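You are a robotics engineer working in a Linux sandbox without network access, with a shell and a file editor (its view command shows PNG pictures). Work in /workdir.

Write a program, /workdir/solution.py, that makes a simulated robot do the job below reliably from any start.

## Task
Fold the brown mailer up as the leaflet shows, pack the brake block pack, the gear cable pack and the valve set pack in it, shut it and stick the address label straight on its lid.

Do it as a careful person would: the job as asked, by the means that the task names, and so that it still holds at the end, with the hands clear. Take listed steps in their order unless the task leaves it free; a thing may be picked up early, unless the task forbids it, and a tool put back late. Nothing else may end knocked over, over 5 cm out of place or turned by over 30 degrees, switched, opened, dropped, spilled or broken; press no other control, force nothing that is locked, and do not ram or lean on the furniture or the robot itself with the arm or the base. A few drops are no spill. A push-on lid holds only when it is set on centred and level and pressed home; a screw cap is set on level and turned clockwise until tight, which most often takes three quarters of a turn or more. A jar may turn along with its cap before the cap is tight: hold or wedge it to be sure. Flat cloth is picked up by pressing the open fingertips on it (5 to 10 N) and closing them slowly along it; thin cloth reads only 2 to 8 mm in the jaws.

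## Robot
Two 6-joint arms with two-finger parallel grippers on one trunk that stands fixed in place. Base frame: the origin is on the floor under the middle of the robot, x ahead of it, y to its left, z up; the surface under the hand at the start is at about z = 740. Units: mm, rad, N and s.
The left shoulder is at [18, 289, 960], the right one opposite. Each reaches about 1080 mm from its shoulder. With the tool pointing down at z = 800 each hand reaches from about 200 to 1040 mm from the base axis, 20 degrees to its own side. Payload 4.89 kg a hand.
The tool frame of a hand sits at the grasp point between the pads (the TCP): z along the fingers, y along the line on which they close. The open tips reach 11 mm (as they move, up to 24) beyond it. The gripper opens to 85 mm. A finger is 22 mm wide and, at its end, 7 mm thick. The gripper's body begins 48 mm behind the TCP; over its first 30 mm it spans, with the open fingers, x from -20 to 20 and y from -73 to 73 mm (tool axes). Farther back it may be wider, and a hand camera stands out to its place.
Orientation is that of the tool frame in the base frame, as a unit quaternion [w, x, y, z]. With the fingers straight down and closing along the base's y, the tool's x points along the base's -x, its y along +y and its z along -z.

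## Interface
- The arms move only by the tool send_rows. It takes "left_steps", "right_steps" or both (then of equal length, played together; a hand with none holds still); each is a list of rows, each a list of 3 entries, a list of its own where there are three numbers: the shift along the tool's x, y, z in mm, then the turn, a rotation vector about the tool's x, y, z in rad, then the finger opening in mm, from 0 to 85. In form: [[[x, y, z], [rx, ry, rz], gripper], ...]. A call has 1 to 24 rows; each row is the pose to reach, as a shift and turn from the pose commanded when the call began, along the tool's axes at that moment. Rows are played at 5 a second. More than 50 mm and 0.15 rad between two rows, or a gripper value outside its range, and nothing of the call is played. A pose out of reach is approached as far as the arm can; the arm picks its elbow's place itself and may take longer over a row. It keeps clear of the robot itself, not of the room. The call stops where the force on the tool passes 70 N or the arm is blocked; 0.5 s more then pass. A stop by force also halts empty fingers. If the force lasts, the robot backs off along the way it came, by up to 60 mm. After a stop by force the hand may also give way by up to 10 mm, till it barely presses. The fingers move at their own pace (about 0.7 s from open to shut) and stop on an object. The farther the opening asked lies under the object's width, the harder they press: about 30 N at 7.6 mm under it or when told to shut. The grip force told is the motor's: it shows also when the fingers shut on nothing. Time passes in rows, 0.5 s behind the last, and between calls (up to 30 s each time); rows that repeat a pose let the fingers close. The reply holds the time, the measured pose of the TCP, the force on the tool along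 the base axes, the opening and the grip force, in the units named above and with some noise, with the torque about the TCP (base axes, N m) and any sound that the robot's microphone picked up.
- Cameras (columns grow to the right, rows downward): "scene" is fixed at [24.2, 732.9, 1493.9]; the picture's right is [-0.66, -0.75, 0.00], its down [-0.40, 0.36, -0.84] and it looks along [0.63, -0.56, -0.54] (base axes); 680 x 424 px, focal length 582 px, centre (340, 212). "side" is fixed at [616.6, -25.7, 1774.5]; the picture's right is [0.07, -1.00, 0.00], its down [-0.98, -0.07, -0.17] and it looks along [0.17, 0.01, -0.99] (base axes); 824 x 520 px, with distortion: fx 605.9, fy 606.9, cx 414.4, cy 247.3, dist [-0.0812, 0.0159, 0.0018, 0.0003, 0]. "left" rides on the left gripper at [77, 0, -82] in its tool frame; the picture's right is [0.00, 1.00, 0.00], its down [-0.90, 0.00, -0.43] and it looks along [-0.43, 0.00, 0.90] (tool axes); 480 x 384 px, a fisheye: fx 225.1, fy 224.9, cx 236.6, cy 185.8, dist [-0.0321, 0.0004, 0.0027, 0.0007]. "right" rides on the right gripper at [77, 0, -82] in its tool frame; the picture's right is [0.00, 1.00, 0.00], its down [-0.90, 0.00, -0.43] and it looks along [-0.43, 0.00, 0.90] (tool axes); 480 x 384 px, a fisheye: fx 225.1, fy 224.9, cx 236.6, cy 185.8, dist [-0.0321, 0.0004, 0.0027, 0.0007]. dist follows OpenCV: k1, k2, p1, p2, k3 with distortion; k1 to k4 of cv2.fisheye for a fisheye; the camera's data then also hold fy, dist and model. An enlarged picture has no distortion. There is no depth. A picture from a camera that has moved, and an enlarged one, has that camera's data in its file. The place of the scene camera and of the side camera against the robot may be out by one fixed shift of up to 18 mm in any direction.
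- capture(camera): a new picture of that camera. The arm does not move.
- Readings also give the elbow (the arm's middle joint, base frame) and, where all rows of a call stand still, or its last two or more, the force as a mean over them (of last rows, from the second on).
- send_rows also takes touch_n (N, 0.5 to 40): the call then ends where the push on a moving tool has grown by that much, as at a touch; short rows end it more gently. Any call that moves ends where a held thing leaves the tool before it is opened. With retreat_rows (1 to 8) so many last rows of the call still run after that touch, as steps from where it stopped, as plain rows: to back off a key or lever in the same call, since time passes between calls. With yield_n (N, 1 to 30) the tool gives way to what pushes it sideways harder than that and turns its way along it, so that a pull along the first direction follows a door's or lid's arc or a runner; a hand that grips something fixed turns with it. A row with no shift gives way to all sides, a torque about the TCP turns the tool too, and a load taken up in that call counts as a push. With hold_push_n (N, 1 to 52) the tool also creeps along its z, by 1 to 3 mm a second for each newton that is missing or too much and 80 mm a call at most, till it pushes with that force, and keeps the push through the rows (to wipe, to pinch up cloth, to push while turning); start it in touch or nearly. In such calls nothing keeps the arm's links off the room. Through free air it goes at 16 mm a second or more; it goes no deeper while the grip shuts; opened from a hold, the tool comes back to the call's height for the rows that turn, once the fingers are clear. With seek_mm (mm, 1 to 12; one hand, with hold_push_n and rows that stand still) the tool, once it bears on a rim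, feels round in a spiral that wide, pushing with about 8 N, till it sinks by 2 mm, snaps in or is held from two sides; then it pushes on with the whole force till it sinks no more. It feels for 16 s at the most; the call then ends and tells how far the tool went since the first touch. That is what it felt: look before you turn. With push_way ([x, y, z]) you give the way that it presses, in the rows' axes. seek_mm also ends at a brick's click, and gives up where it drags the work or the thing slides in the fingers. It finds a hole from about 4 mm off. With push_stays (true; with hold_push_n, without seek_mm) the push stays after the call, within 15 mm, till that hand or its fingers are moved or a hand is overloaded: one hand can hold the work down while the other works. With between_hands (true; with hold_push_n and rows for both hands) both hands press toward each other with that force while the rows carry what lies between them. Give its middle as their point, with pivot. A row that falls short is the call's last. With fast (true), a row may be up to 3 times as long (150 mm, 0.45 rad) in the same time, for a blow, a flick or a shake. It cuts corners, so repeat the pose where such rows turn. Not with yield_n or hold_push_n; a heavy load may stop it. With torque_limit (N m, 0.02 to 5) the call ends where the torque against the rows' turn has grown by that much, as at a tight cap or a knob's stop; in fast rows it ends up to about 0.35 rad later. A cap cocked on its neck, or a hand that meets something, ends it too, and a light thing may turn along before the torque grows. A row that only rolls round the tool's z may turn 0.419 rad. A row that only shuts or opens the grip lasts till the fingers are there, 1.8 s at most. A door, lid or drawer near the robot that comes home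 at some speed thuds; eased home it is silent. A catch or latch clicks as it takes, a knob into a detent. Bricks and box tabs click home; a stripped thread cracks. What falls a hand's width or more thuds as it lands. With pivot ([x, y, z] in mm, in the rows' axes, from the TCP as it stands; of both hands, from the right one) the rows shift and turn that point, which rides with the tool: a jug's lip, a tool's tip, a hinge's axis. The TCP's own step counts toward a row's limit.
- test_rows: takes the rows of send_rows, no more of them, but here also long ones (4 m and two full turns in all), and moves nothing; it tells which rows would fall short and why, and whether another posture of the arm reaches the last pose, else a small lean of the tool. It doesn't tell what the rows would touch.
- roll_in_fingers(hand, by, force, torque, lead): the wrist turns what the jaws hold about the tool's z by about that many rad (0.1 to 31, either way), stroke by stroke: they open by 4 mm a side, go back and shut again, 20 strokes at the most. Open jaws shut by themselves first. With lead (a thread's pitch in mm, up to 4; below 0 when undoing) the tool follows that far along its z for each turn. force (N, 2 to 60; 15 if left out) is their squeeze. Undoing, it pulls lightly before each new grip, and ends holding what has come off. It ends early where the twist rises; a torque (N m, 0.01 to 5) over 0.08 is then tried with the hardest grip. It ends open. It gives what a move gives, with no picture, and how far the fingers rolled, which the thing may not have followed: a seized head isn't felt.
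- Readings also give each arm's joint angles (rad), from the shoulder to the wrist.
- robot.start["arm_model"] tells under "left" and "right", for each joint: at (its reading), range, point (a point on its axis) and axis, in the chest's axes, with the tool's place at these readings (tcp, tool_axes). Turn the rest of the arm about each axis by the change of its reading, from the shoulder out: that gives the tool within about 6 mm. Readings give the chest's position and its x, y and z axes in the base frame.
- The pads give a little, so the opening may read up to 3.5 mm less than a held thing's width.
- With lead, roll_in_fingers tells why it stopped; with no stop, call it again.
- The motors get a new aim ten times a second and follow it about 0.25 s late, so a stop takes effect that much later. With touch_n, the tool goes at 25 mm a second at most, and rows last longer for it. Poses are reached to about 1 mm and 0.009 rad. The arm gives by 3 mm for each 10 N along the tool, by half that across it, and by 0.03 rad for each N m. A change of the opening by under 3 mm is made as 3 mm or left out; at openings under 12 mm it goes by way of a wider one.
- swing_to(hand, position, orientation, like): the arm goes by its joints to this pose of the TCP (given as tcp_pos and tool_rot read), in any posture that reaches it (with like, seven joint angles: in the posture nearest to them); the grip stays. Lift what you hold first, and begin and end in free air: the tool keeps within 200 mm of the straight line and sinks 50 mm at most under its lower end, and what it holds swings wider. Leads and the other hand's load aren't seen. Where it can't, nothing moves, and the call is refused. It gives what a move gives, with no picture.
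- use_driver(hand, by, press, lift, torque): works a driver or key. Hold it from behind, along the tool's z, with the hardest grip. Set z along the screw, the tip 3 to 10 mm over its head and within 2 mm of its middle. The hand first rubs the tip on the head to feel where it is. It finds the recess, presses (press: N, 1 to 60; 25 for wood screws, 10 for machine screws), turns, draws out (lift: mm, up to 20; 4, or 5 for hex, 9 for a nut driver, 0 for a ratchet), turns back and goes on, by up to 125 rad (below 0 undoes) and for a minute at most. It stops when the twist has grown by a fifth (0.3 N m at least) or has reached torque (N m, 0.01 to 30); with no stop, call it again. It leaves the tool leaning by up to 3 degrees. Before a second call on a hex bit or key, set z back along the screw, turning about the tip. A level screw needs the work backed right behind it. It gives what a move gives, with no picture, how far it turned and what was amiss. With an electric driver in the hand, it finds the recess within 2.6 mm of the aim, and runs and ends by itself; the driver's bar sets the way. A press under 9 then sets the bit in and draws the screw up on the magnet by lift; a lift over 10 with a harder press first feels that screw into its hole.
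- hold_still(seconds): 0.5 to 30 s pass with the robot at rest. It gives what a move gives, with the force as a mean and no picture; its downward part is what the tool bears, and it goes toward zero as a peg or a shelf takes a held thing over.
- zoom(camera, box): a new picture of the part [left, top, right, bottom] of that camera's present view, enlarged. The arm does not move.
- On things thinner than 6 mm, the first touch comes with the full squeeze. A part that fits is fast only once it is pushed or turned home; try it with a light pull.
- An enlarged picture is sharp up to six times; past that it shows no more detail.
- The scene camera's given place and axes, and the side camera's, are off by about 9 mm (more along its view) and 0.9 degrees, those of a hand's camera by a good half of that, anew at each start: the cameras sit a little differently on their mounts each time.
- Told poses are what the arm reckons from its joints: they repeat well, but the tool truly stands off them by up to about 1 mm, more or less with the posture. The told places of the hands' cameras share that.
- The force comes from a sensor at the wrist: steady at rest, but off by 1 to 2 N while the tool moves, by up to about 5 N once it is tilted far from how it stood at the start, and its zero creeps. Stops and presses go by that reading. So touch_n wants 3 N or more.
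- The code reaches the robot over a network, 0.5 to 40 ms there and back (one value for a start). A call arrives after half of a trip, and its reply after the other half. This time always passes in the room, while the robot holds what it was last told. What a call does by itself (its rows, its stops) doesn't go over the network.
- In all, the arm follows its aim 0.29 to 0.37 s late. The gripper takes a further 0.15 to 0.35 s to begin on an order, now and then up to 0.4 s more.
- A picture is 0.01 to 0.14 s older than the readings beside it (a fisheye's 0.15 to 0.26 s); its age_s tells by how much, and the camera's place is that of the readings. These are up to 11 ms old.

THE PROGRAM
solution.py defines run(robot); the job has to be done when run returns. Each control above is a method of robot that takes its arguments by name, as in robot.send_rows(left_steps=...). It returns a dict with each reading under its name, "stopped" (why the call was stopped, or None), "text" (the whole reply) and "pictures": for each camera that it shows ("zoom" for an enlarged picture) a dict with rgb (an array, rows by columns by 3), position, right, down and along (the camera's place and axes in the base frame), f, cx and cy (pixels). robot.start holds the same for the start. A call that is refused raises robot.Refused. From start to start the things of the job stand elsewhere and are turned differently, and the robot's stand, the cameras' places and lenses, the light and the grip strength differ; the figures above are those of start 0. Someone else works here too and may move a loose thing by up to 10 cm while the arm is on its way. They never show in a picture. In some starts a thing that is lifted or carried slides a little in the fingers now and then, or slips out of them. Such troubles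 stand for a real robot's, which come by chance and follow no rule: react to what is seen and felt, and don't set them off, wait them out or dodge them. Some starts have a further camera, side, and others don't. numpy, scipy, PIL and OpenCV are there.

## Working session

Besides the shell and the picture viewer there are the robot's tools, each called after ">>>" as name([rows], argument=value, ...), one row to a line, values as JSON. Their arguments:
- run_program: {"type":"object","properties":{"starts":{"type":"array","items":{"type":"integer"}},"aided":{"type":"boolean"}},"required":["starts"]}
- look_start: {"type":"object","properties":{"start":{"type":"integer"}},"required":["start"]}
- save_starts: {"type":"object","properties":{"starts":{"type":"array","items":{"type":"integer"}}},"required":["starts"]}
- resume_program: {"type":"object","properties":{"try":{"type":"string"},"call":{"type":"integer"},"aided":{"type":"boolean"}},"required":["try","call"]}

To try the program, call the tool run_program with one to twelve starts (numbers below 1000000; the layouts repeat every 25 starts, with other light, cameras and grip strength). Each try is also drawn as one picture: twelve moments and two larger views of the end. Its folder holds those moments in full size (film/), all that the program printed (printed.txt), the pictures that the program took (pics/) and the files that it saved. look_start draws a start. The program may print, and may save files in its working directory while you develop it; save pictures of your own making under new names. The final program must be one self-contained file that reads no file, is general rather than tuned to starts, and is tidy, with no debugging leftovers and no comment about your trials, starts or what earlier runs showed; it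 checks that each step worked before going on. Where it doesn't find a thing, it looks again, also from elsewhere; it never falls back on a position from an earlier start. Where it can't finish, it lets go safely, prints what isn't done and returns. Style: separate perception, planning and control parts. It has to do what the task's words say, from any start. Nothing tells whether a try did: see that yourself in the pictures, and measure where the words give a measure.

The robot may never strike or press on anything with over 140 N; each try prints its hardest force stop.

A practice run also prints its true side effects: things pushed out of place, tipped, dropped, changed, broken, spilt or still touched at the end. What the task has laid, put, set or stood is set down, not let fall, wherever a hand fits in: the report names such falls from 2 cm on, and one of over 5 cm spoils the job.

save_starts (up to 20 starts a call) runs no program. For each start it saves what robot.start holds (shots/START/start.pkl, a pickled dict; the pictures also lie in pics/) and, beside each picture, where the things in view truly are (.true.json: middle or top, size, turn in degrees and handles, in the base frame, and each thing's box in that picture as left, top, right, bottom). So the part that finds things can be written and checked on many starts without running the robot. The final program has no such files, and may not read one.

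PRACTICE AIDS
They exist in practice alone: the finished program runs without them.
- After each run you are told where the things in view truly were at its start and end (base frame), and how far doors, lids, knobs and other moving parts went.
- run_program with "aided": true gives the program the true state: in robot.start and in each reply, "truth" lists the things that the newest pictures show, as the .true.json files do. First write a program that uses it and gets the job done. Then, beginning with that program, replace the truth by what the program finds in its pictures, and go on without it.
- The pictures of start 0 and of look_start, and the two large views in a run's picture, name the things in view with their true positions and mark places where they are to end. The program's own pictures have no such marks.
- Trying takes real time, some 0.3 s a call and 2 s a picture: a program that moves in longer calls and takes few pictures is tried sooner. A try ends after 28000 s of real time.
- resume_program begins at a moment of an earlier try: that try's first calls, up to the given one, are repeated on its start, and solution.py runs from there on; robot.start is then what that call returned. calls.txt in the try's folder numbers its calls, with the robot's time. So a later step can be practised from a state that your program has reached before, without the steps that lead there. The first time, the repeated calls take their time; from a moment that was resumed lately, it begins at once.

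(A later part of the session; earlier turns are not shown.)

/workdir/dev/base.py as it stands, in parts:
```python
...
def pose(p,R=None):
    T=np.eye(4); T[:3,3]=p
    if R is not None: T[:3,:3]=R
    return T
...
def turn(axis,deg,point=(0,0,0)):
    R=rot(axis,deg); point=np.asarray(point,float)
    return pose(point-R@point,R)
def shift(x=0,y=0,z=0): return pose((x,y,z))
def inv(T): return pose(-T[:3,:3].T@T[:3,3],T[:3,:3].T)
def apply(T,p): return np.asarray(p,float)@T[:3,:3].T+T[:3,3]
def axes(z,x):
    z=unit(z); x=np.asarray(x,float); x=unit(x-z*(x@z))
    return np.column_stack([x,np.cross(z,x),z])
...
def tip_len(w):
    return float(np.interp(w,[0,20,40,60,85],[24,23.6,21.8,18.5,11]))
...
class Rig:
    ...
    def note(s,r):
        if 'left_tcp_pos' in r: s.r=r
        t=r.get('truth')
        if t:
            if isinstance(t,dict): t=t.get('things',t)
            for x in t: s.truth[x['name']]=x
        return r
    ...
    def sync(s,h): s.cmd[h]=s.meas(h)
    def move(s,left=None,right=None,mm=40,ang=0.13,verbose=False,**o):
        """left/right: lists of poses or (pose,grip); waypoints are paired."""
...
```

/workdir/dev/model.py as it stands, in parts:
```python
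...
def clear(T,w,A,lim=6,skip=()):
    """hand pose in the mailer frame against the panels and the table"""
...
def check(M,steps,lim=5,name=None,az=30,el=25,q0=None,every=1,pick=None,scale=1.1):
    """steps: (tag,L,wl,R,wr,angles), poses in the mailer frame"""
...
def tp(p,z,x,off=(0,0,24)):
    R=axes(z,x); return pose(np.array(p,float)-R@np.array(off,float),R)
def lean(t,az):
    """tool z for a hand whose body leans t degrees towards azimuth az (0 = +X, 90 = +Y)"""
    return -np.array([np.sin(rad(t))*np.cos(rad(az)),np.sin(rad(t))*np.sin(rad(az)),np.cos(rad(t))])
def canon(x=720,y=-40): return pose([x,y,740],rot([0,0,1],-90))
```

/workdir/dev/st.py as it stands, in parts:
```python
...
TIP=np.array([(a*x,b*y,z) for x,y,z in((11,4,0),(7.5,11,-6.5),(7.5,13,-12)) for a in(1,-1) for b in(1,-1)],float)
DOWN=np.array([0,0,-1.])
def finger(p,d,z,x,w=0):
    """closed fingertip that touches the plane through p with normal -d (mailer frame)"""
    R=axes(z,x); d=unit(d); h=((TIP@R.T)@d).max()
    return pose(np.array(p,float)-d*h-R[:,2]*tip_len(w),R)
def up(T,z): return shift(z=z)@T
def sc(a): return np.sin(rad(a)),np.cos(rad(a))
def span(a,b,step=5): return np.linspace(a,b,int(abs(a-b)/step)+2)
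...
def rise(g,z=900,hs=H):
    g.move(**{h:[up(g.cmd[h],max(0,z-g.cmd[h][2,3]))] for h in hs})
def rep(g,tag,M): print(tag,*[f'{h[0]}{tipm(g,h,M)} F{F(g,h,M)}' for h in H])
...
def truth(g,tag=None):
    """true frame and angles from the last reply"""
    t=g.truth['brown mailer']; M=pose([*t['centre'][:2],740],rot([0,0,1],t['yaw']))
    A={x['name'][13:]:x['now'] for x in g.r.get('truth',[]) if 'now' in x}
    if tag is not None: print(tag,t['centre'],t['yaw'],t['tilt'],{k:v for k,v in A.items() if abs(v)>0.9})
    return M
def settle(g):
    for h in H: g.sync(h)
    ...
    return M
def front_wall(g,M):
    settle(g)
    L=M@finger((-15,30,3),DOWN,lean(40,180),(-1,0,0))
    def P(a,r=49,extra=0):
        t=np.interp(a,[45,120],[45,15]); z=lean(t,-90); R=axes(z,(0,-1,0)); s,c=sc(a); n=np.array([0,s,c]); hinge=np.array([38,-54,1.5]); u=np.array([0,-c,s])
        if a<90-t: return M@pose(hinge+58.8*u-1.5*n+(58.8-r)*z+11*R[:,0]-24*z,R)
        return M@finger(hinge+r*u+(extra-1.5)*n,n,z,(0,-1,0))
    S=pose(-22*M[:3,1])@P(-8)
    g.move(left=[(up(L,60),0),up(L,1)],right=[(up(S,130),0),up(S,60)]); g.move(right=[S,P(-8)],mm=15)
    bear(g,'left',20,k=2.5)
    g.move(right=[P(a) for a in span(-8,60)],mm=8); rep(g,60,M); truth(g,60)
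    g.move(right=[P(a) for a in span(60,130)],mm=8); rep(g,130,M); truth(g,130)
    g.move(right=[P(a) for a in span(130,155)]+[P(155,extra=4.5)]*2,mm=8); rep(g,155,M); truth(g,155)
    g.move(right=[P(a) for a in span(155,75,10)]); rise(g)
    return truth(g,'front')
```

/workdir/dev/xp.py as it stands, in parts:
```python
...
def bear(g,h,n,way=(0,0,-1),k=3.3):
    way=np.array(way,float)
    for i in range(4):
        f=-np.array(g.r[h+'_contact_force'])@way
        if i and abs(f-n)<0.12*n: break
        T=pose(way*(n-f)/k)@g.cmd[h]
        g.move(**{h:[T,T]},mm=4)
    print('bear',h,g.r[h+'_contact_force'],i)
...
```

```bash
cd /workdir
python - <<'EOF'
s=open('dev/st.py').read()
s=s.replace("rep(g,155,M); truth(g,155)","dwell(g); truth(g,155)")
s+='''def dwell(g,t=3): g.note(g.robot.hold_still(seconds=t))
def wall_pinch(X,t=0,zt=33):
    """left hand on the top of the front wall"""
    z=lean(t,180); return pose(np.array([X,-54,zt])-24*z,axes(z,(-1,0,0)))
def bar(a,r=174,X=58,t=60,bend=0,extra=0):
    """right fingertip behind the back wall and lid; the lid leads the wall by bend"""
    s,c=sc(a); p=np.array([X,54+min(r,58.8)*c,1.5+min(r,58.8)*s])
    if r>58.8: s,c=sc(a+bend); p+=(r-58.8)*np.array([0,c,s])
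    n=np.array([0,-s,c]); z=lean(t,0); R=axes(z,(-1,0,0))
    q=TIP@R.T
    if t>30: q=np.vstack([q,(np.array([[11,4,-25],[11,-4,-25],[7.5,13,-25],[7.5,-13,-25]])@R.T)]) 
    return pose(p+n*(extra-1.5-(q@n).max())-24*z,R)
BASE_HOLD=finger((-15,-18,3),DOWN,lean(40,180),(0,-1,0))
SIDE_HOLD=model.tp((-172,0,3),lean(25,180),(-1,0,0),(11,0,tip_len(66)))
def back_wall(g,M):
    settle(g)
    P=M@wall_pinch(-40)
    g.move(left=[(up(P,70),30),P,(P,0),P],right=[up(M@bar(8,X=110),110)]); print('w',g.r['left_grip_width'],g.r['left_finger_force']); truth(g,'pinched')
    T=lambda a:M@turn((1,0,0),a,(0,-54,0))@wall_pinch(-40)
    g.move(left=[T(a) for a in span(0,24,4)]); truth(g,'tilted'); print([t['centre'] for t in g.r['truth'] if 'tuck' in t['name']])
    B=bar(13); B=up(B,13-apply(B,(0,0,24))[2])
    g.move(right=[M@shift(x=50)@B,M@B]); truth(g,'under')
    g.move(left=[T(a) for a in span(24,7,4)]+[(T(7),30),T(7),up(T(7),50)]); truth(g,'let go')
    L=M@BASE_HOLD
    g.move(left=[(up(L,70),0),up(L,15)]); g.move(left=[up(L,1)],mm=5); bear(g,'left',18,k=2.5); truth(g,'held')
    g.move(right=[M@bar(a,bend=10) for a in span(8,80,4)],mm=14); dwell(g); rep(g,80,M); truth(g,80)
    g.move(right=[M@bar(a) for a in span(85,33,6)],mm=20); M=truth(g,'rest')
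    S=M@SIDE_HOLD
    g.move(left=[up(L,90),(up(S,90),66),up(S,1)]); bear(g,'left',20,k=2.5)
    g.move(right=[M@bar(a,r=178-a/16,bend=10) for a in span(28,128,4)],mm=14); rep(g,128,M); truth(g,128)
    g.move(right=[M@bar(128,r=170,bend=10,t=t,X=58-(60-t)/2) for t in span(60,15)]); truth(g,'upright')
    g.move(right=[M@bar(128+(170-r)/12,r=r,bend=10*(r-50)/120,t=15,X=30) for r in span(170,49,8)],mm=10); rep(g,'slid',M); M=truth(g,'slid')
    g.move(right=[M@bar(a,r=49,t=15,X=30) for a in span(138,155,3)]+[M@bar(155,r=49,t=15,X=30,extra=4)]); dwell(g); rep(g,155,M); truth(g,155)
'''
open('dev/st.py','w').write(s)
EOF
cd dev; cat > t1.py <<'EOF'
from st import *
from model import check,canon
A=lambda a,b:{'front wall':90,'back wall':a,'lid':b,'left front ear':-30,'right front ear':-30}
S=[]
for a in (8,30,55,80): S.append((a,BASE_HOLD,0,bar(a,bend=10),0,A(a,10)))
for a in (40,90,110,128): S.append((a,SIDE_HOLD,66,bar(a,r=178-a/16,bend=10),0,A(a,10)))
for t in (45,30,15): S.append((t,SIDE_HOLD,66,bar(128,r=170,bend=10,t=t,X=58-(60-t)/2),0,A(128,10)))
for r in (130,90,49): a=128+(170-r)/12; b=10*(r-50)/120; S.append((r,SIDE_HOLD,66,bar(a,r=r,bend=b,t=15,X=30),0,A(a,b)))
S.append((155,SIDE_HOLD,66,bar(155,r=49,t=15,X=30),0,{**A(155,-8),'left back ear':-58,'right back ear':-58}))
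check(canon(760,-20),S,name='t',pick=(0,3,5,7,10,14),az=60)
EOF
python t1.py
```

```text
8 L m1.02(j2) w0.88 {finger/base: 0.5, pad/base: -1.5} | R NOIK m-0.28(j3) w0.52 {finger/lid: 3.4, finger/tuck flap: 0.2, pad/tuck flap: -1.4, knuckle/right lid wing: -1.5} | gap 210
30 L m1.02(j2) w0.88 {finger/base: 0.5, pad/base: -1.5} | R m-0.36(j3) w0.52 {finger/tuck flap: 0.4, pad/tuck flap: 0.6} | gap 207
55 L m1.02(j2) w0.88 {finger/base: 0.5, pad/base: -1.5} | R m-0.82(j3) w0.52 {finger/tuck flap: 0.4, pad/tuck flap: 3.2} | gap 175
80 L m1.02(j2) w0.88 {finger/base: 0.5, pad/base: -1.5} | R m-1.20(j3) w0.52 {finger/tuck flap: -0.0} | gap 125
40 L m1.11(j2) w1.14 {pad/left inner wall: 0.0} | R m-0.55(j3) w0.52 {finger/tuck flap: 0.4, pad/tuck flap: 1.5} | gap 261
90 L m1.11(j2) w1.14 {pad/left inner wall: 0.0} | R m-1.33(j3) w0.52 {pad/lid: 4.3, finger/tuck flap: -0.0, pad/tuck flap: 4.3} | gap 219
110 L m1.11(j2) w1.14 {pad/left inner wall: 0.0} | R m-1.56(j3) w0.52 {pad/lid: 2.4, finger/tuck flap: -0.0, pad/tuck flap: 0.7} | gap 214
128 L m1.11(j2) w1.14 {pad/left inner wall: 0.0} | R m-1.73(j3) w0.52 {pad/lid: 1.8, finger/tuck flap: 0.0, pad/tuck flap: -1.5} | gap 212
45 L m1.11(j2) w1.14 {pad/left inner wall: 0.0} | R m-1.68(j3) w0.79 {pad/lid: 2.6, finger/tuck flap: 0.6, pad/tuck flap: -1.5} | gap 202
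30 L m1.11(j2) w1.14 {pad/left inner wall: 0.0} | R m-1.60(j3) w1.05 {pad/lid: 3.5, finger/tuck flap: 0.8, pad/tuck flap: -1.5} | gap 193
15 L m1.11(j2) w1.14 {pad/left inner wall: 0.0} | R m-1.48(j3) w1.32 {pad/lid: 4.8, finger/tuck flap: 0.7, pad/tuck flap: -1.5} | gap 180
130 L m1.11(j2) w1.14 {pad/left inner wall: 0.0} | R m-1.41(j3) w1.32 {finger/lid: 0.7, pad/lid: -1.5} | gap 159
90 L m1.11(j2) w1.14 {pad/left inner wall: 0.0} | R m-1.33(j3) w1.32 {finger/lid: 0.7, pad/lid: -1.5} | gap 147
49 L m1.11(j2) w1.14 {pad/left inner wall: 0.0} | R m-1.24(j3) w1.32 {finger/back wall: 1.4, pad/back wall: -1.5, finger/lid: 0.7, pad/lid: 3.5} | gap 135
155 L m1.11(j2) w1.14 {pad/left inner wall: 0.0} | R m-1.28(j3) w1.32 {finger/back wall: 4.1, pad/back wall: -1.3, finger/lid: 3.2, pad/lid: 3.5} | gap 131
```

```bash
cd /workdir; python - <<'EOF'
s=open('dev/st.py').read()
s=s[:s.index('def front_wall')]+'''def dwell(g,t=3): g.note(g.robot.hold_still(seconds=t))
def ramp(a,hinge,length,t,extra=0,over=10):
    """fingertip, leaning t towards the front, under a panel that points to the front from hinge and is raised by a"""
    z=lean(t,-90); R=axes(z,(0,-1,0)); s,c=sc(a); n=np.array([0,s,c]); u=np.array([0,-c,s]); hinge=np.array(hinge,float)
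    if a<90-t: return pose(hinge+length*u-1.5*n+over*z+11*R[:,0]-24*z,R)
    return finger(hinge+(length-over)*u+(extra-1.5)*n,n,z,(0,-1,0))
def kink(a): return ramp(a,(38,54,1.5),167,min(45,82-a),over=14)
def front(a,extra=0): return ramp(a,(38,-54,1.5),58.8,np.interp(a,[45,120],[45,15]),extra)
WALL_HOLD=finger((10,88,3),DOWN,lean(20,180),(-1,0,0))
def hold(g,L,n=20,w=0,h='left',above=70):
    g.move(**{h:[(up(L,above),w),up(L,16)]}); g.sync(h); g.move(**{h:[up(L,1)]},mm=5); bear(g,h,n,k=2.5)
def kink_back(g,M):
    settle(g)
    S=pose(-22*M[:3,1])@M@kink(-3)
    hold(g,M@WALL_HOLD)
    g.move(right=[(up(S,130),0),up(S,60)]); g.move(right=[S,M@kink(-3)],mm=15)
    g.move(right=[M@kink(a) for a in span(-3,62,4)],mm=15); dwell(g); rep(g,'kink',M); truth(g,'kink')
    g.move(right=[M@kink(a) for a in span(62,14,6)]+[pose(-30*M[:3,1])@M@kink(14)],mm=20); truth(g,'rest')
    g.move(left=[up(g.cmd['left'],60)]); return truth(g,'free')
def front_wall(g,M):
    settle(g)
    hold(g,M@finger((-15,25,3),DOWN,lean(40,180),(-1,0,0))); M=truth(g,'held')
    S=pose(-22*M[:3,1])@M@front(-8)
    g.move(right=[S,M@front(-8)],mm=15)
    g.move(right=[M@front(a) for a in span(-8,155)]+[M@front(155,4.5)],mm=8); dwell(g); truth(g,155)
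    g.move(right=[M@front(a) for a in span(155,75,10)]); rise(g)
    return truth(g,'front')
def behind(a,r,X,bend=0,z=lean(20,0),extra=0):
    """right fingertip behind the back wall and lid; the lid leads the wall by bend"""
    s,c=sc(a); p=np.array([X,54+min(r,58.8)*c,1.5+min(r,58.8)*s])
    if r>58.8: s,c=sc(a+bend); p+=(r-58.8)*np.array([0,c,s])
    n=np.array([0,-s,c])
    return finger(p+n*(extra-1.5),n,z,(1,0,0))
def wing(a,bend=10):
    """right finger against the far edge of the right wing"""
    if a+bend>=90: return behind(a,133,97,bend)
    s,c=sc(a); p=np.array([97,54+58.8*c,1.5+58.8*s]); s,c=sc(a+bend); p+=92*np.array([0,c,s])
    return finger(p+(0,1.5*s,-18),(0,-1,0),lean(20,0),(1,0,0))
BASE_HOLD=finger((10,-18,3),DOWN,lean(40,180),(0,-1,0))
SIDE_HOLD=model.tp((-172,0,3),lean(25,180),(-1,0,0),(11,0,tip_len(66)))
def slide(k):
    """from the wing (0) down to the back wall (1)"""
    a=124+14*k; return behind(a,133-85*k,97-60*min(1,k*1.5),10*(1-k),lean(20+15*k,55*k))
def squash(a,extra=0): return behind(a,48,37,z=lean(35,55),extra=extra)
LID_HINGE=(-25,54+58.8*sc(155)[1],1.5+58.8*sc(155)[0])
def recline(a): return ramp(a,LID_HINGE,157.5,min(45,85-a),over=14)
def back_wall(g,M):
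    settle(g)
    L=M@BASE_HOLD; hold(g,L,18,above=110); M=truth(g,'held')
    S=pose(15*M[:3,1])@M@wing(20,0)
    g.move(right=[up(S,130),S]); g.move(right=[M@wing(a,min(10,a-20)) for a in span(20,82,4)],mm=14); dwell(g); rep(g,82,M); truth(g,82)
    g.move(right=[M@wing(a,0) for a in span(85,33,6)],mm=20); M=truth(g,'rest')
    g.move(left=[up(L,110)]); hold(g,M@SIDE_HOLD,20,66,above=110)
    g.move(right=[M@wing(a,min(10,a-33)) for a in span(33,124,4)],mm=14); rep(g,124,M); truth(g,124)
    g.move(right=[M@slide(k) for k in np.linspace(0,1,14)],mm=10); rep(g,'slid',M); M=truth(g,'slid')
    g.move(right=[M@squash(a) for a in span(138,155,3)]+[M@squash(155,4.5)]); dwell(g); rep(g,155,M); truth(g,155)
    S=pose(-25*M[:3,1])@M@recline(20); L=g.cmd['left']
    g.move(left=[up(L,40),(M@shift(-30,-130,60)@inv(M)@L,0),M@shift(x=-120)@inv(M)@S,S]); truth(g,'let go')
    g.move(left=[M@recline(a) for a in span(20,76,4)],mm=15); dwell(g); rep(g,'reclined',M); truth(g,'reclined')
    g.move(left=[M@recline(a) for a in span(76,38,6)]+[pose(-40*M[:3,1])@M@recline(38)],mm=20); truth(g,'left off')
'''
open('dev/st.py','w').write(s)
EOF
cd dev; cat > t1.py <<'EOF'
from st import *
from model import check,canon
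import model
A=lambda a,b:{'front wall':90,'back wall':a,'lid':b,'left front ear':-30,'right front ear':-30}
S=[]
for a in (25,55,82): S.append((a,BASE_HOLD,0,wing(a),0,A(a,10)))
for a in (40,90,110,124): S.append((a,SIDE_HOLD,66,wing(a),0,A(a,10)))
for k in (.3,.6,1): S.append((k,SIDE_HOLD,66,slide(k),0,A(124+14*k,10*(1-k))))
E={'left back ear':-58,'right back ear':-58}
S.append((155,SIDE_HOLD,66,squash(155),0,{**A(155,-8),**E}))
for a in (35,76): S.append((a,recline(a),0,squash(155),0,{**A(155,25-a),**E}))
check(canon(760,-20),S,name='t',pick=(0,2,6,9,10,12),az=60)
for a in (30,62):
    T=turn((-1,0,0),a,(0,54,1.5)); I=inv(T)
    print(a,model.clear(I@WALL_HOLD,0,{'back wall':a},15),model.clear(I@kink(a),0,{'back wall':a}))
    check(canon(760,-20),[(a,WALL_HOLD,0,kink(a),0,{})])
EOF
python t1.py
```

```text
25 L m1.00(j2) w0.89 {finger/base: 0.5, pad/base: -1.5} | R m0.05(j3) w1.22 {finger/right lid wing: -0.4, pad/right lid wing: 3.8} | gap 178
55 L m1.00(j2) w0.89 {finger/base: 0.5, pad/base: -1.5} | R m0.65(j3) w1.22 {finger/right lid wing: 0.1, pad/right lid wing: 4.9} | gap 156
82 L m1.00(j2) w0.89 {finger/base: 0.5, pad/base: -1.5} | R m1.00(j3) w1.22 {finger/right lid wing: -0.0} | gap 112
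40 L m1.11(j2) w1.14 {pad/left inner wall: 0.0} | R m0.41(j3) w1.22 {finger/right lid wing: -0.1, pad/right lid wing: 4.4} | gap 277
90 L m1.11(j2) w1.14 {pad/left inner wall: 0.0} | R m1.09(j3) w1.22 {finger/right lid wing: 0.0, pad/right lid wing: 3.7} | gap 245
110 L m1.11(j2) w1.14 {pad/left inner wall: 0.0} | R m1.26(j2) w1.22 {finger/right lid wing: -0.0, pad/right lid wing: -0.2} | gap 242
124 L m1.11(j2) w1.14 {pad/left inner wall: 0.0} | R m1.30(j2) w1.22 {pad/lid: 4.8, finger/right lid wing: 0.0, pad/right lid wing: -1.4} | gap 242
0.3 L m1.11(j2) w1.14 {pad/left inner wall: 0.0} | R m1.18(j2) w1.15 {finger/lid: 1.6, pad/lid: -1.5, finger/right lid wing: 3.2, pad/right lid wing: 1.0} | gap 218
0.6 L m1.11(j2) w1.14 {pad/left inner wall: 0.0} | R m1.00(j3) w1.11 {finger/lid: 3.4, pad/lid: -1.4} | gap 195
1 L m1.11(j2) w1.14 {pad/left inner wall: 0.0} | R m0.43(j3) w1.16 {pad/back wall: -0.6, pad/lid: 4.5} | gap 180
155 L m1.11(j2) w1.14 {pad/left inner wall: 0.0} | R m0.52(j3) w1.16 {pad/back wall: -0.3, pad/lid: 3.4} | gap 180
35 L m0.95(j3) w1.97 {finger/tuck flap: 3.5, pad/tuck flap: 0.1} | R m0.52(j3) w1.16 {pad/back wall: -0.3, pad/lid: 3.4} | gap 139
76 L m1.24(j3) w1.63 {finger/tuck flap: 3.5, pad/tuck flap: 0.0} | R m0.52(j3) w1.16 {pad/back wall: -0.3, finger/lid: 4.9, pad/lid: 2.8} | gap 83
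30 {'finger/back wall': 7.3, 'pad/back wall': -0.0} {'finger/front wall': 3.5, 'pad/front wall': 0.1, 'palm/table': -14.9, 'knuckle/table': -21.0, 'cam/table': -77.6, 'body/table': -18.9}
30 L m0.74(j3) w1.24 {pad/back wall: 0.0} | R m0.93(j3) w1.89 {} | gap 114
62 {'knuckle/base': 10.2, 'finger/back wall': 7.3, 'pad/back wall': -0.0, 'knuckle/table': 13.2} {'finger/front wall': 3.5, 'pad/front wall': 0.1, 'palm/table': -22.6, 'knuckle/table': -25.4, 'cam/table': -94.5, 'body/table': -33.5}
62 L m0.74(j3) w1.24 {pad/back wall: 0.0} | R m1.27(j5) w1.69 {} | gap 48
```

```bash
cd /workdir; ls; ls dev runs; cat solution.py
```

```text
dev
geom_truth.py
pics
runs
shots
solution.py
start0
survey.py
dev:
__pycache__
base.py
guard.pkl
handview.py
kin.py
model.py
outline.py
st.py
t1.py
t2.py
t3.py
topview.py
xp.py

runs:
002_start0
004_start4
005_start0
006_start0
007_start0
008_start0
009_start0
010_start0
011_start0
012_start0
013_start0
014_start0
015_start0
016_start0
017_start0
018_start0
019_start0
020_start0
021_start0
022_start0
023_start0
024_start0
025_start1
025_start10
025_start16
025_start40
026_start0
027_start0
import sys,os,time
sys.path.insert(0,'/workdir/dev')
from st import *
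def run(robot):
    g=guard(setup(robot)); M=truth(g,'start')
    L=M@finger((-15,30,3),DOWN,lean(40,180),(-1,0,0))
    def P(a,r=49,extra=0):
        z=lean(15,-90); s,c=sc(a); n=np.array([0,s,c]); hinge=np.array([38,-54,1.5]); u=np.array([0,-c,s])
        return M@finger(hinge+r*u+(extra-1.5)*n,n,z,(0,-1,0))
    g.move(left=[up(L,60),up(L,1)],right=[up(P(65),60),P(65)]); bear(g,'left',20,k=2.5); truth(g,'now')
    for ex,dw in ((4.5,0),(4.5,3),(4.5,15),(9,0),(9,3),(9,15)):
        g.move(right=[P(a) for a in span(70,155)]+[P(155,extra=ex)]*2,mm=8); truth(g,(ex,dw)); rep(g,'',M)
        if dw: g.note(robot.hold_still(seconds=dw)); truth(g,'  dwelt')
        g.move(right=[P(a) for a in span(155,70,10)]); truth(g,'  rest'); g.note(robot.hold_still(seconds=5)); truth(g,'  5 s')
    rise(g)
```

```bash
cd /workdir/dev; cat base.py xp.py
```

```text
import numpy as np, json
from scipy.spatial.transform import Rotation as Rot
np.set_printoptions(precision=1, suppress=True, linewidth=200)
rad=np.radians
def unit(v):
    v=np.asarray(v,float); return v/np.linalg.norm(v)
def pose(p,R=None):
    T=np.eye(4); T[:3,3]=p
    if R is not None: T[:3,:3]=R
    return T
def rot(axis,deg): return Rot.from_rotvec(unit(axis)*rad(deg)).as_matrix()
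def turn(axis,deg,point=(0,0,0)):
    R=rot(axis,deg); point=np.asarray(point,float)
    return pose(point-R@point,R)
def shift(x=0,y=0,z=0): return pose((x,y,z))
def inv(T): return pose(-T[:3,:3].T@T[:3,3],T[:3,:3].T)
def apply(T,p): return np.asarray(p,float)@T[:3,:3].T+T[:3,3]
def axes(z,x):
    z=unit(z); x=np.asarray(x,float); x=unit(x-z*(x@z))
    return np.column_stack([x,np.cross(z,x),z])
def gap(A,B):
    return np.linalg.norm(A[:3,3]-B[:3,3]), Rot.from_matrix(A[:3,:3].T@B[:3,:3]).magnitude()
def blend(A,B,t):
    r=Rot.from_matrix(A[:3,:3].T@B[:3,:3]).as_rotvec()
    return pose(A[:3,3]+t*(B[:3,3]-A[:3,3]),A[:3,:3]@Rot.from_rotvec(r*t).as_matrix())
def tip_len(w):
    return float(np.interp(w,[0,20,40,60,85],[24,23.6,21.8,18.5,11]))
H=('left','right')
def remarks(r): return [l for l in r['text'].split('\n') if not l.startswith(('left_','right_','chest','time','stops so')) and 'allow' not in l]
class Rig:
    def __init__(s,robot):
        s.robot=robot; s.r=robot.start; s.truth={}
        s.note(s.r)
        s.cmd={h:s.meas(h) for h in H}
        s.grip={h:(0 if s.r[h+'_grip_width']<2 else min(85,s.r[h+'_grip_width'])) for h in H}
    def note(s,r):
        if 'left_tcp_pos' in r: s.r=r
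        t=r.get('truth')
        if t:
            if isinstance(t,dict): t=t.get('things',t)
            for x in t: s.truth[x['name']]=x
        return r
    def meas(s,h):
        q=s.r[h+'_tool_rot']
        return pose(s.r[h+'_tcp_pos'],Rot.from_quat([q[1],q[2],q[3],q[0]]).as_matrix())
    def force(s,h): return np.array(s.r[h+'_contact_force'])
    def sync(s,h): s.cmd[h]=s.meas(h)
    def move(s,left=None,right=None,mm=40,ang=0.13,verbose=False,**o):
        """left/right: lists of poses or (pose,grip); waypoints are paired."""
        P={h:w for h,w in(('left',left),('right',right)) if w is not None}
        for h in P:
            if not isinstance(P[h],list): P[h]=[P[h]]
        n=max(len(w) for w in P.values())
        rows={h:[] for h in P}; cur={h:(s.cmd[h],s.grip[h]) for h in P}
        for i in range(n):
            nx={}
            for h,w in P.items():
                x=w[min(i,len(w)-1)]
                nx[h]=(cur[h][0] if x[0] is None else x[0],x[1]) if isinstance(x,tuple) else (x,cur[h][1])
            k=max(1,*[int(np.ceil(max(gap(cur[h][0],nx[h][0])[0]/mm,gap(cur[h][0],nx[h][0])[1]/ang)-1e-6)) for h in P])
            for h in P:
                for j in range(1,k+1):
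                    rows[h].append((blend(cur[h][0],nx[h][0],j/k),cur[h][1]+(nx[h][1]-cur[h][1])*j/k))
            cur=nx
        N=len(next(iter(rows.values())))
        for a in range(0,N,24):
            kw={}
            for h in P:
                I=inv(s.cmd[h]); L=[]
                for T,g in rows[h][a:a+24]:
                    D=I@T; L.append([D[:3,3].tolist(),Rot.from_matrix(D[:3,:3]).as_rotvec().tolist(),float(g)])
                kw[h+'_steps']=L
            r=s.note(s.robot.send_rows(**kw,**o))
            if verbose: print(r['text'])
            elif not r['stopped'] and remarks(r): print('   ',remarks(r))
            for h in P:
                s.cmd[h],s.grip[h]=rows[h][a:a+24][-1]
            if r['stopped']:
                if 'as much as was asked' not in r['stopped']: print('   STOP:',r['stopped'])
                for h in P: s.sync(h)
                if 'limit' in r['stopped'] or 'block' in r['stopped']: raise SystemExit
                return r
            for h in P:
                d,an=gap(s.cmd[h],s.meas(h))
                if (d>6 or an>0.05) and np.linalg.norm(s.force(h))<5 or 'out of reach' in r['text'] or 'clear' in r['text']:
                    print('   off',h,round(d,1),round(an,3),remarks(r))
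                    if d>15 or an>0.15: raise SystemExit
        return r
    def angles(s):
        return {n.replace('brown mailer ',''):t['now'] for n,t in s.truth.items() if 'now' in t}
    def zoom_at(s,cam,p,half):
        c=s.robot.start['pictures'][cam] if cam in s.robot.start.get('pictures',{}) else s.cams[cam]
        d=np.asarray(p,float)-c['position']; z=d@c['along']
        u=c['cx']+c['f']*(d@c['right'])/z; v=c['cy']+c['f']*(d@c['down'])/z; h=c['f']*half/z
        Hh,W=c['rgb'].shape[:2]
        return s.note(s.robot.zoom(camera=cam,box=[max(0,int(u-h*1.5)),max(0,int(v-h)),min(W,int(u+h*1.5)),min(Hh,int(v+h))]))
from base import *
from kin import *
import pickle
def tipT(M,p,z,x,off=(0,0,24)):
    """tool pose with tool point off at p (mailer frame)"""
    R=axes(z,x); return M@pose(np.array(p,float)-R@np.array(off,float),R)
def setup(robot,start=0):
    g=Rig(robot); st=pickle.load(open(f'/workdir/shots/{start}/start.pkl','rb'))
    g.cams=st['pictures']; g.arm={h:Arm(st,h) for h in H}
    return g
def show(g,tag,M,cam='side',p=(0,0,30),half=130):
    r=g.zoom_at(cam,apply(M,p),half)
    A={t['name'].replace('brown mailer ',''):t['now'] for t in r['truth'] if 'now' in t}
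    m=[(t['centre'],t['yaw'],t['tilt']) for t in r['truth'] if t['name']=='brown mailer']
    print(tag,m,{k:v for k,v in A.items() if abs(v)>0.5})
def F(g,h,M): return M[:3,:3].T@np.array(g.r.get(h+'_mean force',g.r[h+'_contact_force']))
def press(g,h,n=25,way=(0,0,-1)):
    w=(g.cmd[h][:3,:3].T@np.array(way,float)).tolist()
    r=g.move(**{h:[g.cmd[h]]*4},hold_push_n=n,push_stays=True,push_way=w)
    print('press',h,r[h+'_contact_force'],[l for l in r['text'].split('\n') if not l.startswith(('left_','right_','chest','time')) and 'allow' not in l])
    return r
def bear(g,h,n,way=(0,0,-1),k=3.3):
    way=np.array(way,float)
    for i in range(4):
        f=-np.array(g.r[h+'_contact_force'])@way
        if i and abs(f-n)<0.12*n: break
        T=pose(way*(n-f)/k)@g.cmd[h]
        g.move(**{h:[T,T]},mm=4)
    print('bear',h,g.r[h+'_contact_force'],i)
def guard(g):
    """check reach, joint limits and arm clearance of every move before it is sent"""
    import model
    mv=g.move
    def move(left=None,right=None,**o):
        P={h:(w if isinstance(w,list) else [w]) for h,w in(('left',left),('right',right)) if w is not None}
        q={h:joints(g.r,h) for h in H}; w=dict(g.grip); cur=dict(g.cmd)
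        for i in range(max(map(len,P.values()))):
            nx=dict(cur)
            for h in P:
                x=P[h][min(i,len(P[h])-1)]
                if isinstance(x,tuple): w[h]=x[1]; x=cur[h] if x[0] is None else x[0]
                nx[h]=x
            n=int(max(max(gap(cur[h],nx[h])[0]/40,gap(cur[h],nx[h])[1]/.25) for h in H))+1
            if max(gap(cur[h],nx[h])[0]+50*gap(cur[h],nx[h])[1] for h in H)<1: continue
            for t in np.arange(1,n+1)/n:
                for h in H:
                    q[h],ok=g.arm[h].ik(blend(cur[h],nx[h],t),q[h])
                    if not ok or g.arm[h].margin(q[h]).min()<0.02: print('UNREACHABLE',h,i,ok,np.round(q[h],2)); raise SystemExit
                if np.linalg.norm(nx['left'][:3,3]-nx['right'][:3,3])<350:
                    d=model.arms_gap([g.arm[h] for h in H],[q[h] for h in H],[w[h] for h in H])
                    if d<3: print('ARMS MEET',i,d); raise SystemExit
            cur=nx
        return mv(left=left,right=right,**o)
    g.move=move
    return g
def state(g,tag='',cam='side',p=None,half=250,quiet=False):
    """true mailer frame and angles (aided)"""
    r=g.zoom_at(cam,(760,-30,760) if p is None else p,half)
    A={t['name'].replace('brown mailer ',''):t['now'] for t in r['truth'] if 'now' in t}
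    m=[t for t in r['truth'] if t['name']=='brown mailer']
    if not quiet: print(tag,[(t['centre'],t['yaw'],t['tilt']) for t in m],{k:v for k,v in A.items() if abs(v)>0.5})
    if m: return pose([*m[0]['centre'][:2],740],rot([0,0,1],m[0]['yaw'])),A
    return None,A
```

```bash
cd /workdir/dev; cat st.py
```

```text
"""aided prototype of the stages"""
from xp import *
from model import lean
import model
TIP=np.array([(a*x,b*y,z) for x,y,z in((11,4,0),(7.5,11,-6.5),(7.5,13,-12)) for a in(1,-1) for b in(1,-1)],float)
DOWN=np.array([0,0,-1.])
def finger(p,d,z,x,w=0):
    """closed fingertip that touches the plane through p with normal -d (mailer frame)"""
    R=axes(z,x); d=unit(d); h=((TIP@R.T)@d).max()
    return pose(np.array(p,float)-d*h-R[:,2]*tip_len(w),R)
def up(T,z): return shift(z=z)@T
def sc(a): return np.sin(rad(a)),np.cos(rad(a))
def span(a,b,step=5): return np.linspace(a,b,int(abs(a-b)/step)+2)
def tipm(g,h,M): return apply(inv(M)@g.meas(h),(0,0,tip_len(g.grip[h])))
def rise(g,z=900,hs=H):
    g.move(**{h:[up(g.cmd[h],max(0,z-g.cmd[h][2,3]))] for h in hs})
def rep(g,tag,M): print(tag,*[f'{h[0]}{tipm(g,h,M)} F{F(g,h,M)}' for h in H])
def look(g,tag,M,cam='scene',p=(0,0,40),half=200): return state(g,tag,cam,apply(M,p),half)
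def lowest(p,z,x,d):
    """closed fingertip with its lowest corner on the side d at p"""
    R=axes(z,x); c=TIP[:4]@R.T; k=np.argmax(c@(DOWN+0.01*np.asarray(d,float)))
    return pose(np.array(p,float)-c[k]-R[:,2]*24,R)
def truth(g,tag=None):
    """true frame and angles from the last reply"""
    t=g.truth['brown mailer']; M=pose([*t['centre'][:2],740],rot([0,0,1],t['yaw']))
    A={x['name'][13:]:x['now'] for x in g.r.get('truth',[]) if 'now' in x}
    if tag is not None: print(tag,t['centre'],t['yaw'],t['tilt'],{k:v for k,v in A.items() if abs(v)>0.9})
    return M
def settle(g):
    for h in H: g.sync(h)
def find_edge(g,y=-330):
    P=lambda x,z:pose((x,y,740+z+24),axes(DOWN,(-1,0,0)))
    g.move(right=[(P(520,80),0),P(520,-12)]); g.move(right=[P(720,-12)],touch_n=4,mm=10)
    x=g.meas('right')[0,3]+11; g.move(right=[P(x-30,-12),P(x-30,100)]); print('edge',x); return x
def drag(g,G):
    for i in range(5):
        M=truth(g,'drag'); d,a=gap(M,G)
        if d<4 and a<0.02: break
        def P(s,t): return pose(apply(blend(M,G,t),(s*150,20,3+24)),axes(DOWN,(-1,0,0)))
        g.move(left=[(up(P(-1,0),60),0),up(P(-1,0),2)],right=[(up(P(1,0),60),0),up(P(1,0),2)])
        S=[0,0]+list(np.linspace(0,1.2,6))
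        g.move(left=[up(P(-1,t),-4) for t in S],right=[up(P(1,t),-4) for t in S],mm=12); rise(g,830)
    return M
def dwell(g,t=3): g.note(g.robot.hold_still(seconds=t))
def ramp(a,hinge,length,t,extra=0,over=10):
    """fingertip, leaning t towards the front, under a panel that points to the front from hinge and is raised by a"""
    z=lean(t,-90); R=axes(z,(0,-1,0)); s,c=sc(a); n=np.array([0,s,c]); u=np.array([0,-c,s]); hinge=np.array(hinge,float)
    if a<90-t: return pose(hinge+length*u-1.5*n+over*z+11*R[:,0]-24*z,R)
    return finger(hinge+(length-over)*u+(extra-1.5)*n,n,z,(0,-1,0))
def kink(a): return ramp(a,(38,54,1.5),167,min(45,82-a),over=14)
def front(a,extra=0): return ramp(a,(38,-54,1.5),58.8,np.interp(a,[45,120],[45,15]),extra)
WALL_HOLD=finger((10,88,3),DOWN,lean(20,180),(-1,0,0))
def hold(g,L,n=20,w=0,h='left',above=70):
    g.move(**{h:[(up(L,above),w),up(L,16)]}); g.sync(h); g.move(**{h:[up(L,1)]},mm=5); bear(g,h,n,k=2.5)
def kink_back(g,M):
    settle(g)
    S=pose(-22*M[:3,1])@M@kink(-3)
    hold(g,M@WALL_HOLD)
    g.move(right=[(up(S,130),0),up(S,60)]); g.move(right=[S,M@kink(-3)],mm=15)
    g.move(right=[M@kink(a) for a in span(-3,62,4)],mm=15); dwell(g); rep(g,'kink',M); truth(g,'kink')
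    g.move(right=[M@kink(a) for a in span(62,14,6)]+[pose(-30*M[:3,1])@M@kink(14)],mm=20); truth(g,'rest')
    g.move(left=[up(g.cmd['left'],60)]); return truth(g,'free')
def front_wall(g,M):
    settle(g)
    hold(g,M@finger((-15,25,3),DOWN,lean(40,180),(-1,0,0))); M=truth(g,'held')
    S=pose(-22*M[:3,1])@M@front(-8)
    g.move(right=[S,M@front(-8)],mm=15)
    g.move(right=[M@front(a) for a in span(-8,155)]+[M@front(155,4.5)],mm=8); dwell(g); truth(g,155)
    g.move(right=[M@front(a) for a in span(155,75,10)]); rise(g)
    return truth(g,'front')
def behind(a,r,X,bend=0,z=lean(20,0),extra=0):
    """right fingertip behind the back wall and lid; the lid leads the wall by bend"""
    s,c=sc(a); p=np.array([X,54+min(r,58.8)*c,1.5+min(r,58.8)*s])
    if r>58.8: s,c=sc(a+bend); p+=(r-58.8)*np.array([0,c,s])
    n=np.array([0,-s,c])
    return finger(p+n*(extra-1.5),n,z,(1,0,0))
def wing(a,bend=10):
    """right finger against the far edge of the right wing"""
    if a+bend>=90: return behind(a,133,97,bend)
    s,c=sc(a); p=np.array([97,54+58.8*c,1.5+58.8*s]); s,c=sc(a+bend); p+=92*np.array([0,c,s])
    return finger(p+(0,1.5*s,-18),(0,-1,0),lean(20,0),(1,0,0))
BASE_HOLD=finger((10,-18,3),DOWN,lean(40,180),(0,-1,0))
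SIDE_HOLD=model.tp((-172,0,3),lean(25,180),(-1,0,0),(11,0,tip_len(66)))
def slide(k):
    """from the wing (0) down to the back wall (1)"""
    a=124+14*k; return behind(a,133-85*k,97-60*min(1,k*1.5),10*(1-k),lean(20+15*k,55*k))
def squash(a,extra=0): return behind(a,48,37,z=lean(35,55),extra=extra)
LID_HINGE=(-25,54+58.8*sc(155)[1],1.5+58.8*sc(155)[0])
def recline(a): return ramp(a,LID_HINGE,157.5,min(45,85-a),over=14)
def back_wall(g,M):
    settle(g)
    L=M@BASE_HOLD; hold(g,L,18,above=110); M=truth(g,'held')
    S=pose(15*M[:3,1])@M@wing(20,0)
    g.move(right=[up(S,130),S]); g.move(right=[M@wing(a,min(10,a-20)) for a in span(20,82,4)],mm=14); dwell(g); rep(g,82,M); truth(g,82)
    g.move(right=[M@wing(a,0) for a in span(85,33,6)],mm=20); M=truth(g,'rest')
    g.move(left=[up(L,110)]); hold(g,M@SIDE_HOLD,20,66,above=110)
    g.move(right=[M@wing(a,min(10,a-33)) for a in span(33,124,4)],mm=14); rep(g,124,M); truth(g,124)
    g.move(right=[M@slide(k) for k in np.linspace(0,1,14)],mm=10); rep(g,'slid',M); M=truth(g,'slid')
    g.move(right=[M@squash(a) for a in span(138,155,3)]+[M@squash(155,4.5)]); dwell(g); rep(g,155,M); truth(g,155)
    S=pose(-25*M[:3,1])@M@recline(20); L=g.cmd['left']
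    g.move(left=[up(L,40),(M@shift(-30,-130,60)@inv(M)@L,0),M@shift(x=-120)@inv(M)@S,S]); truth(g,'let go')
    g.move(left=[M@recline(a) for a in span(20,76,4)],mm=15); dwell(g); rep(g,'reclined',M); truth(g,'reclined')
    g.move(left=[M@recline(a) for a in span(76,38,6)]+[pose(-40*M[:3,1])@M@recline(38)],mm=20); truth(g,'left off')
```

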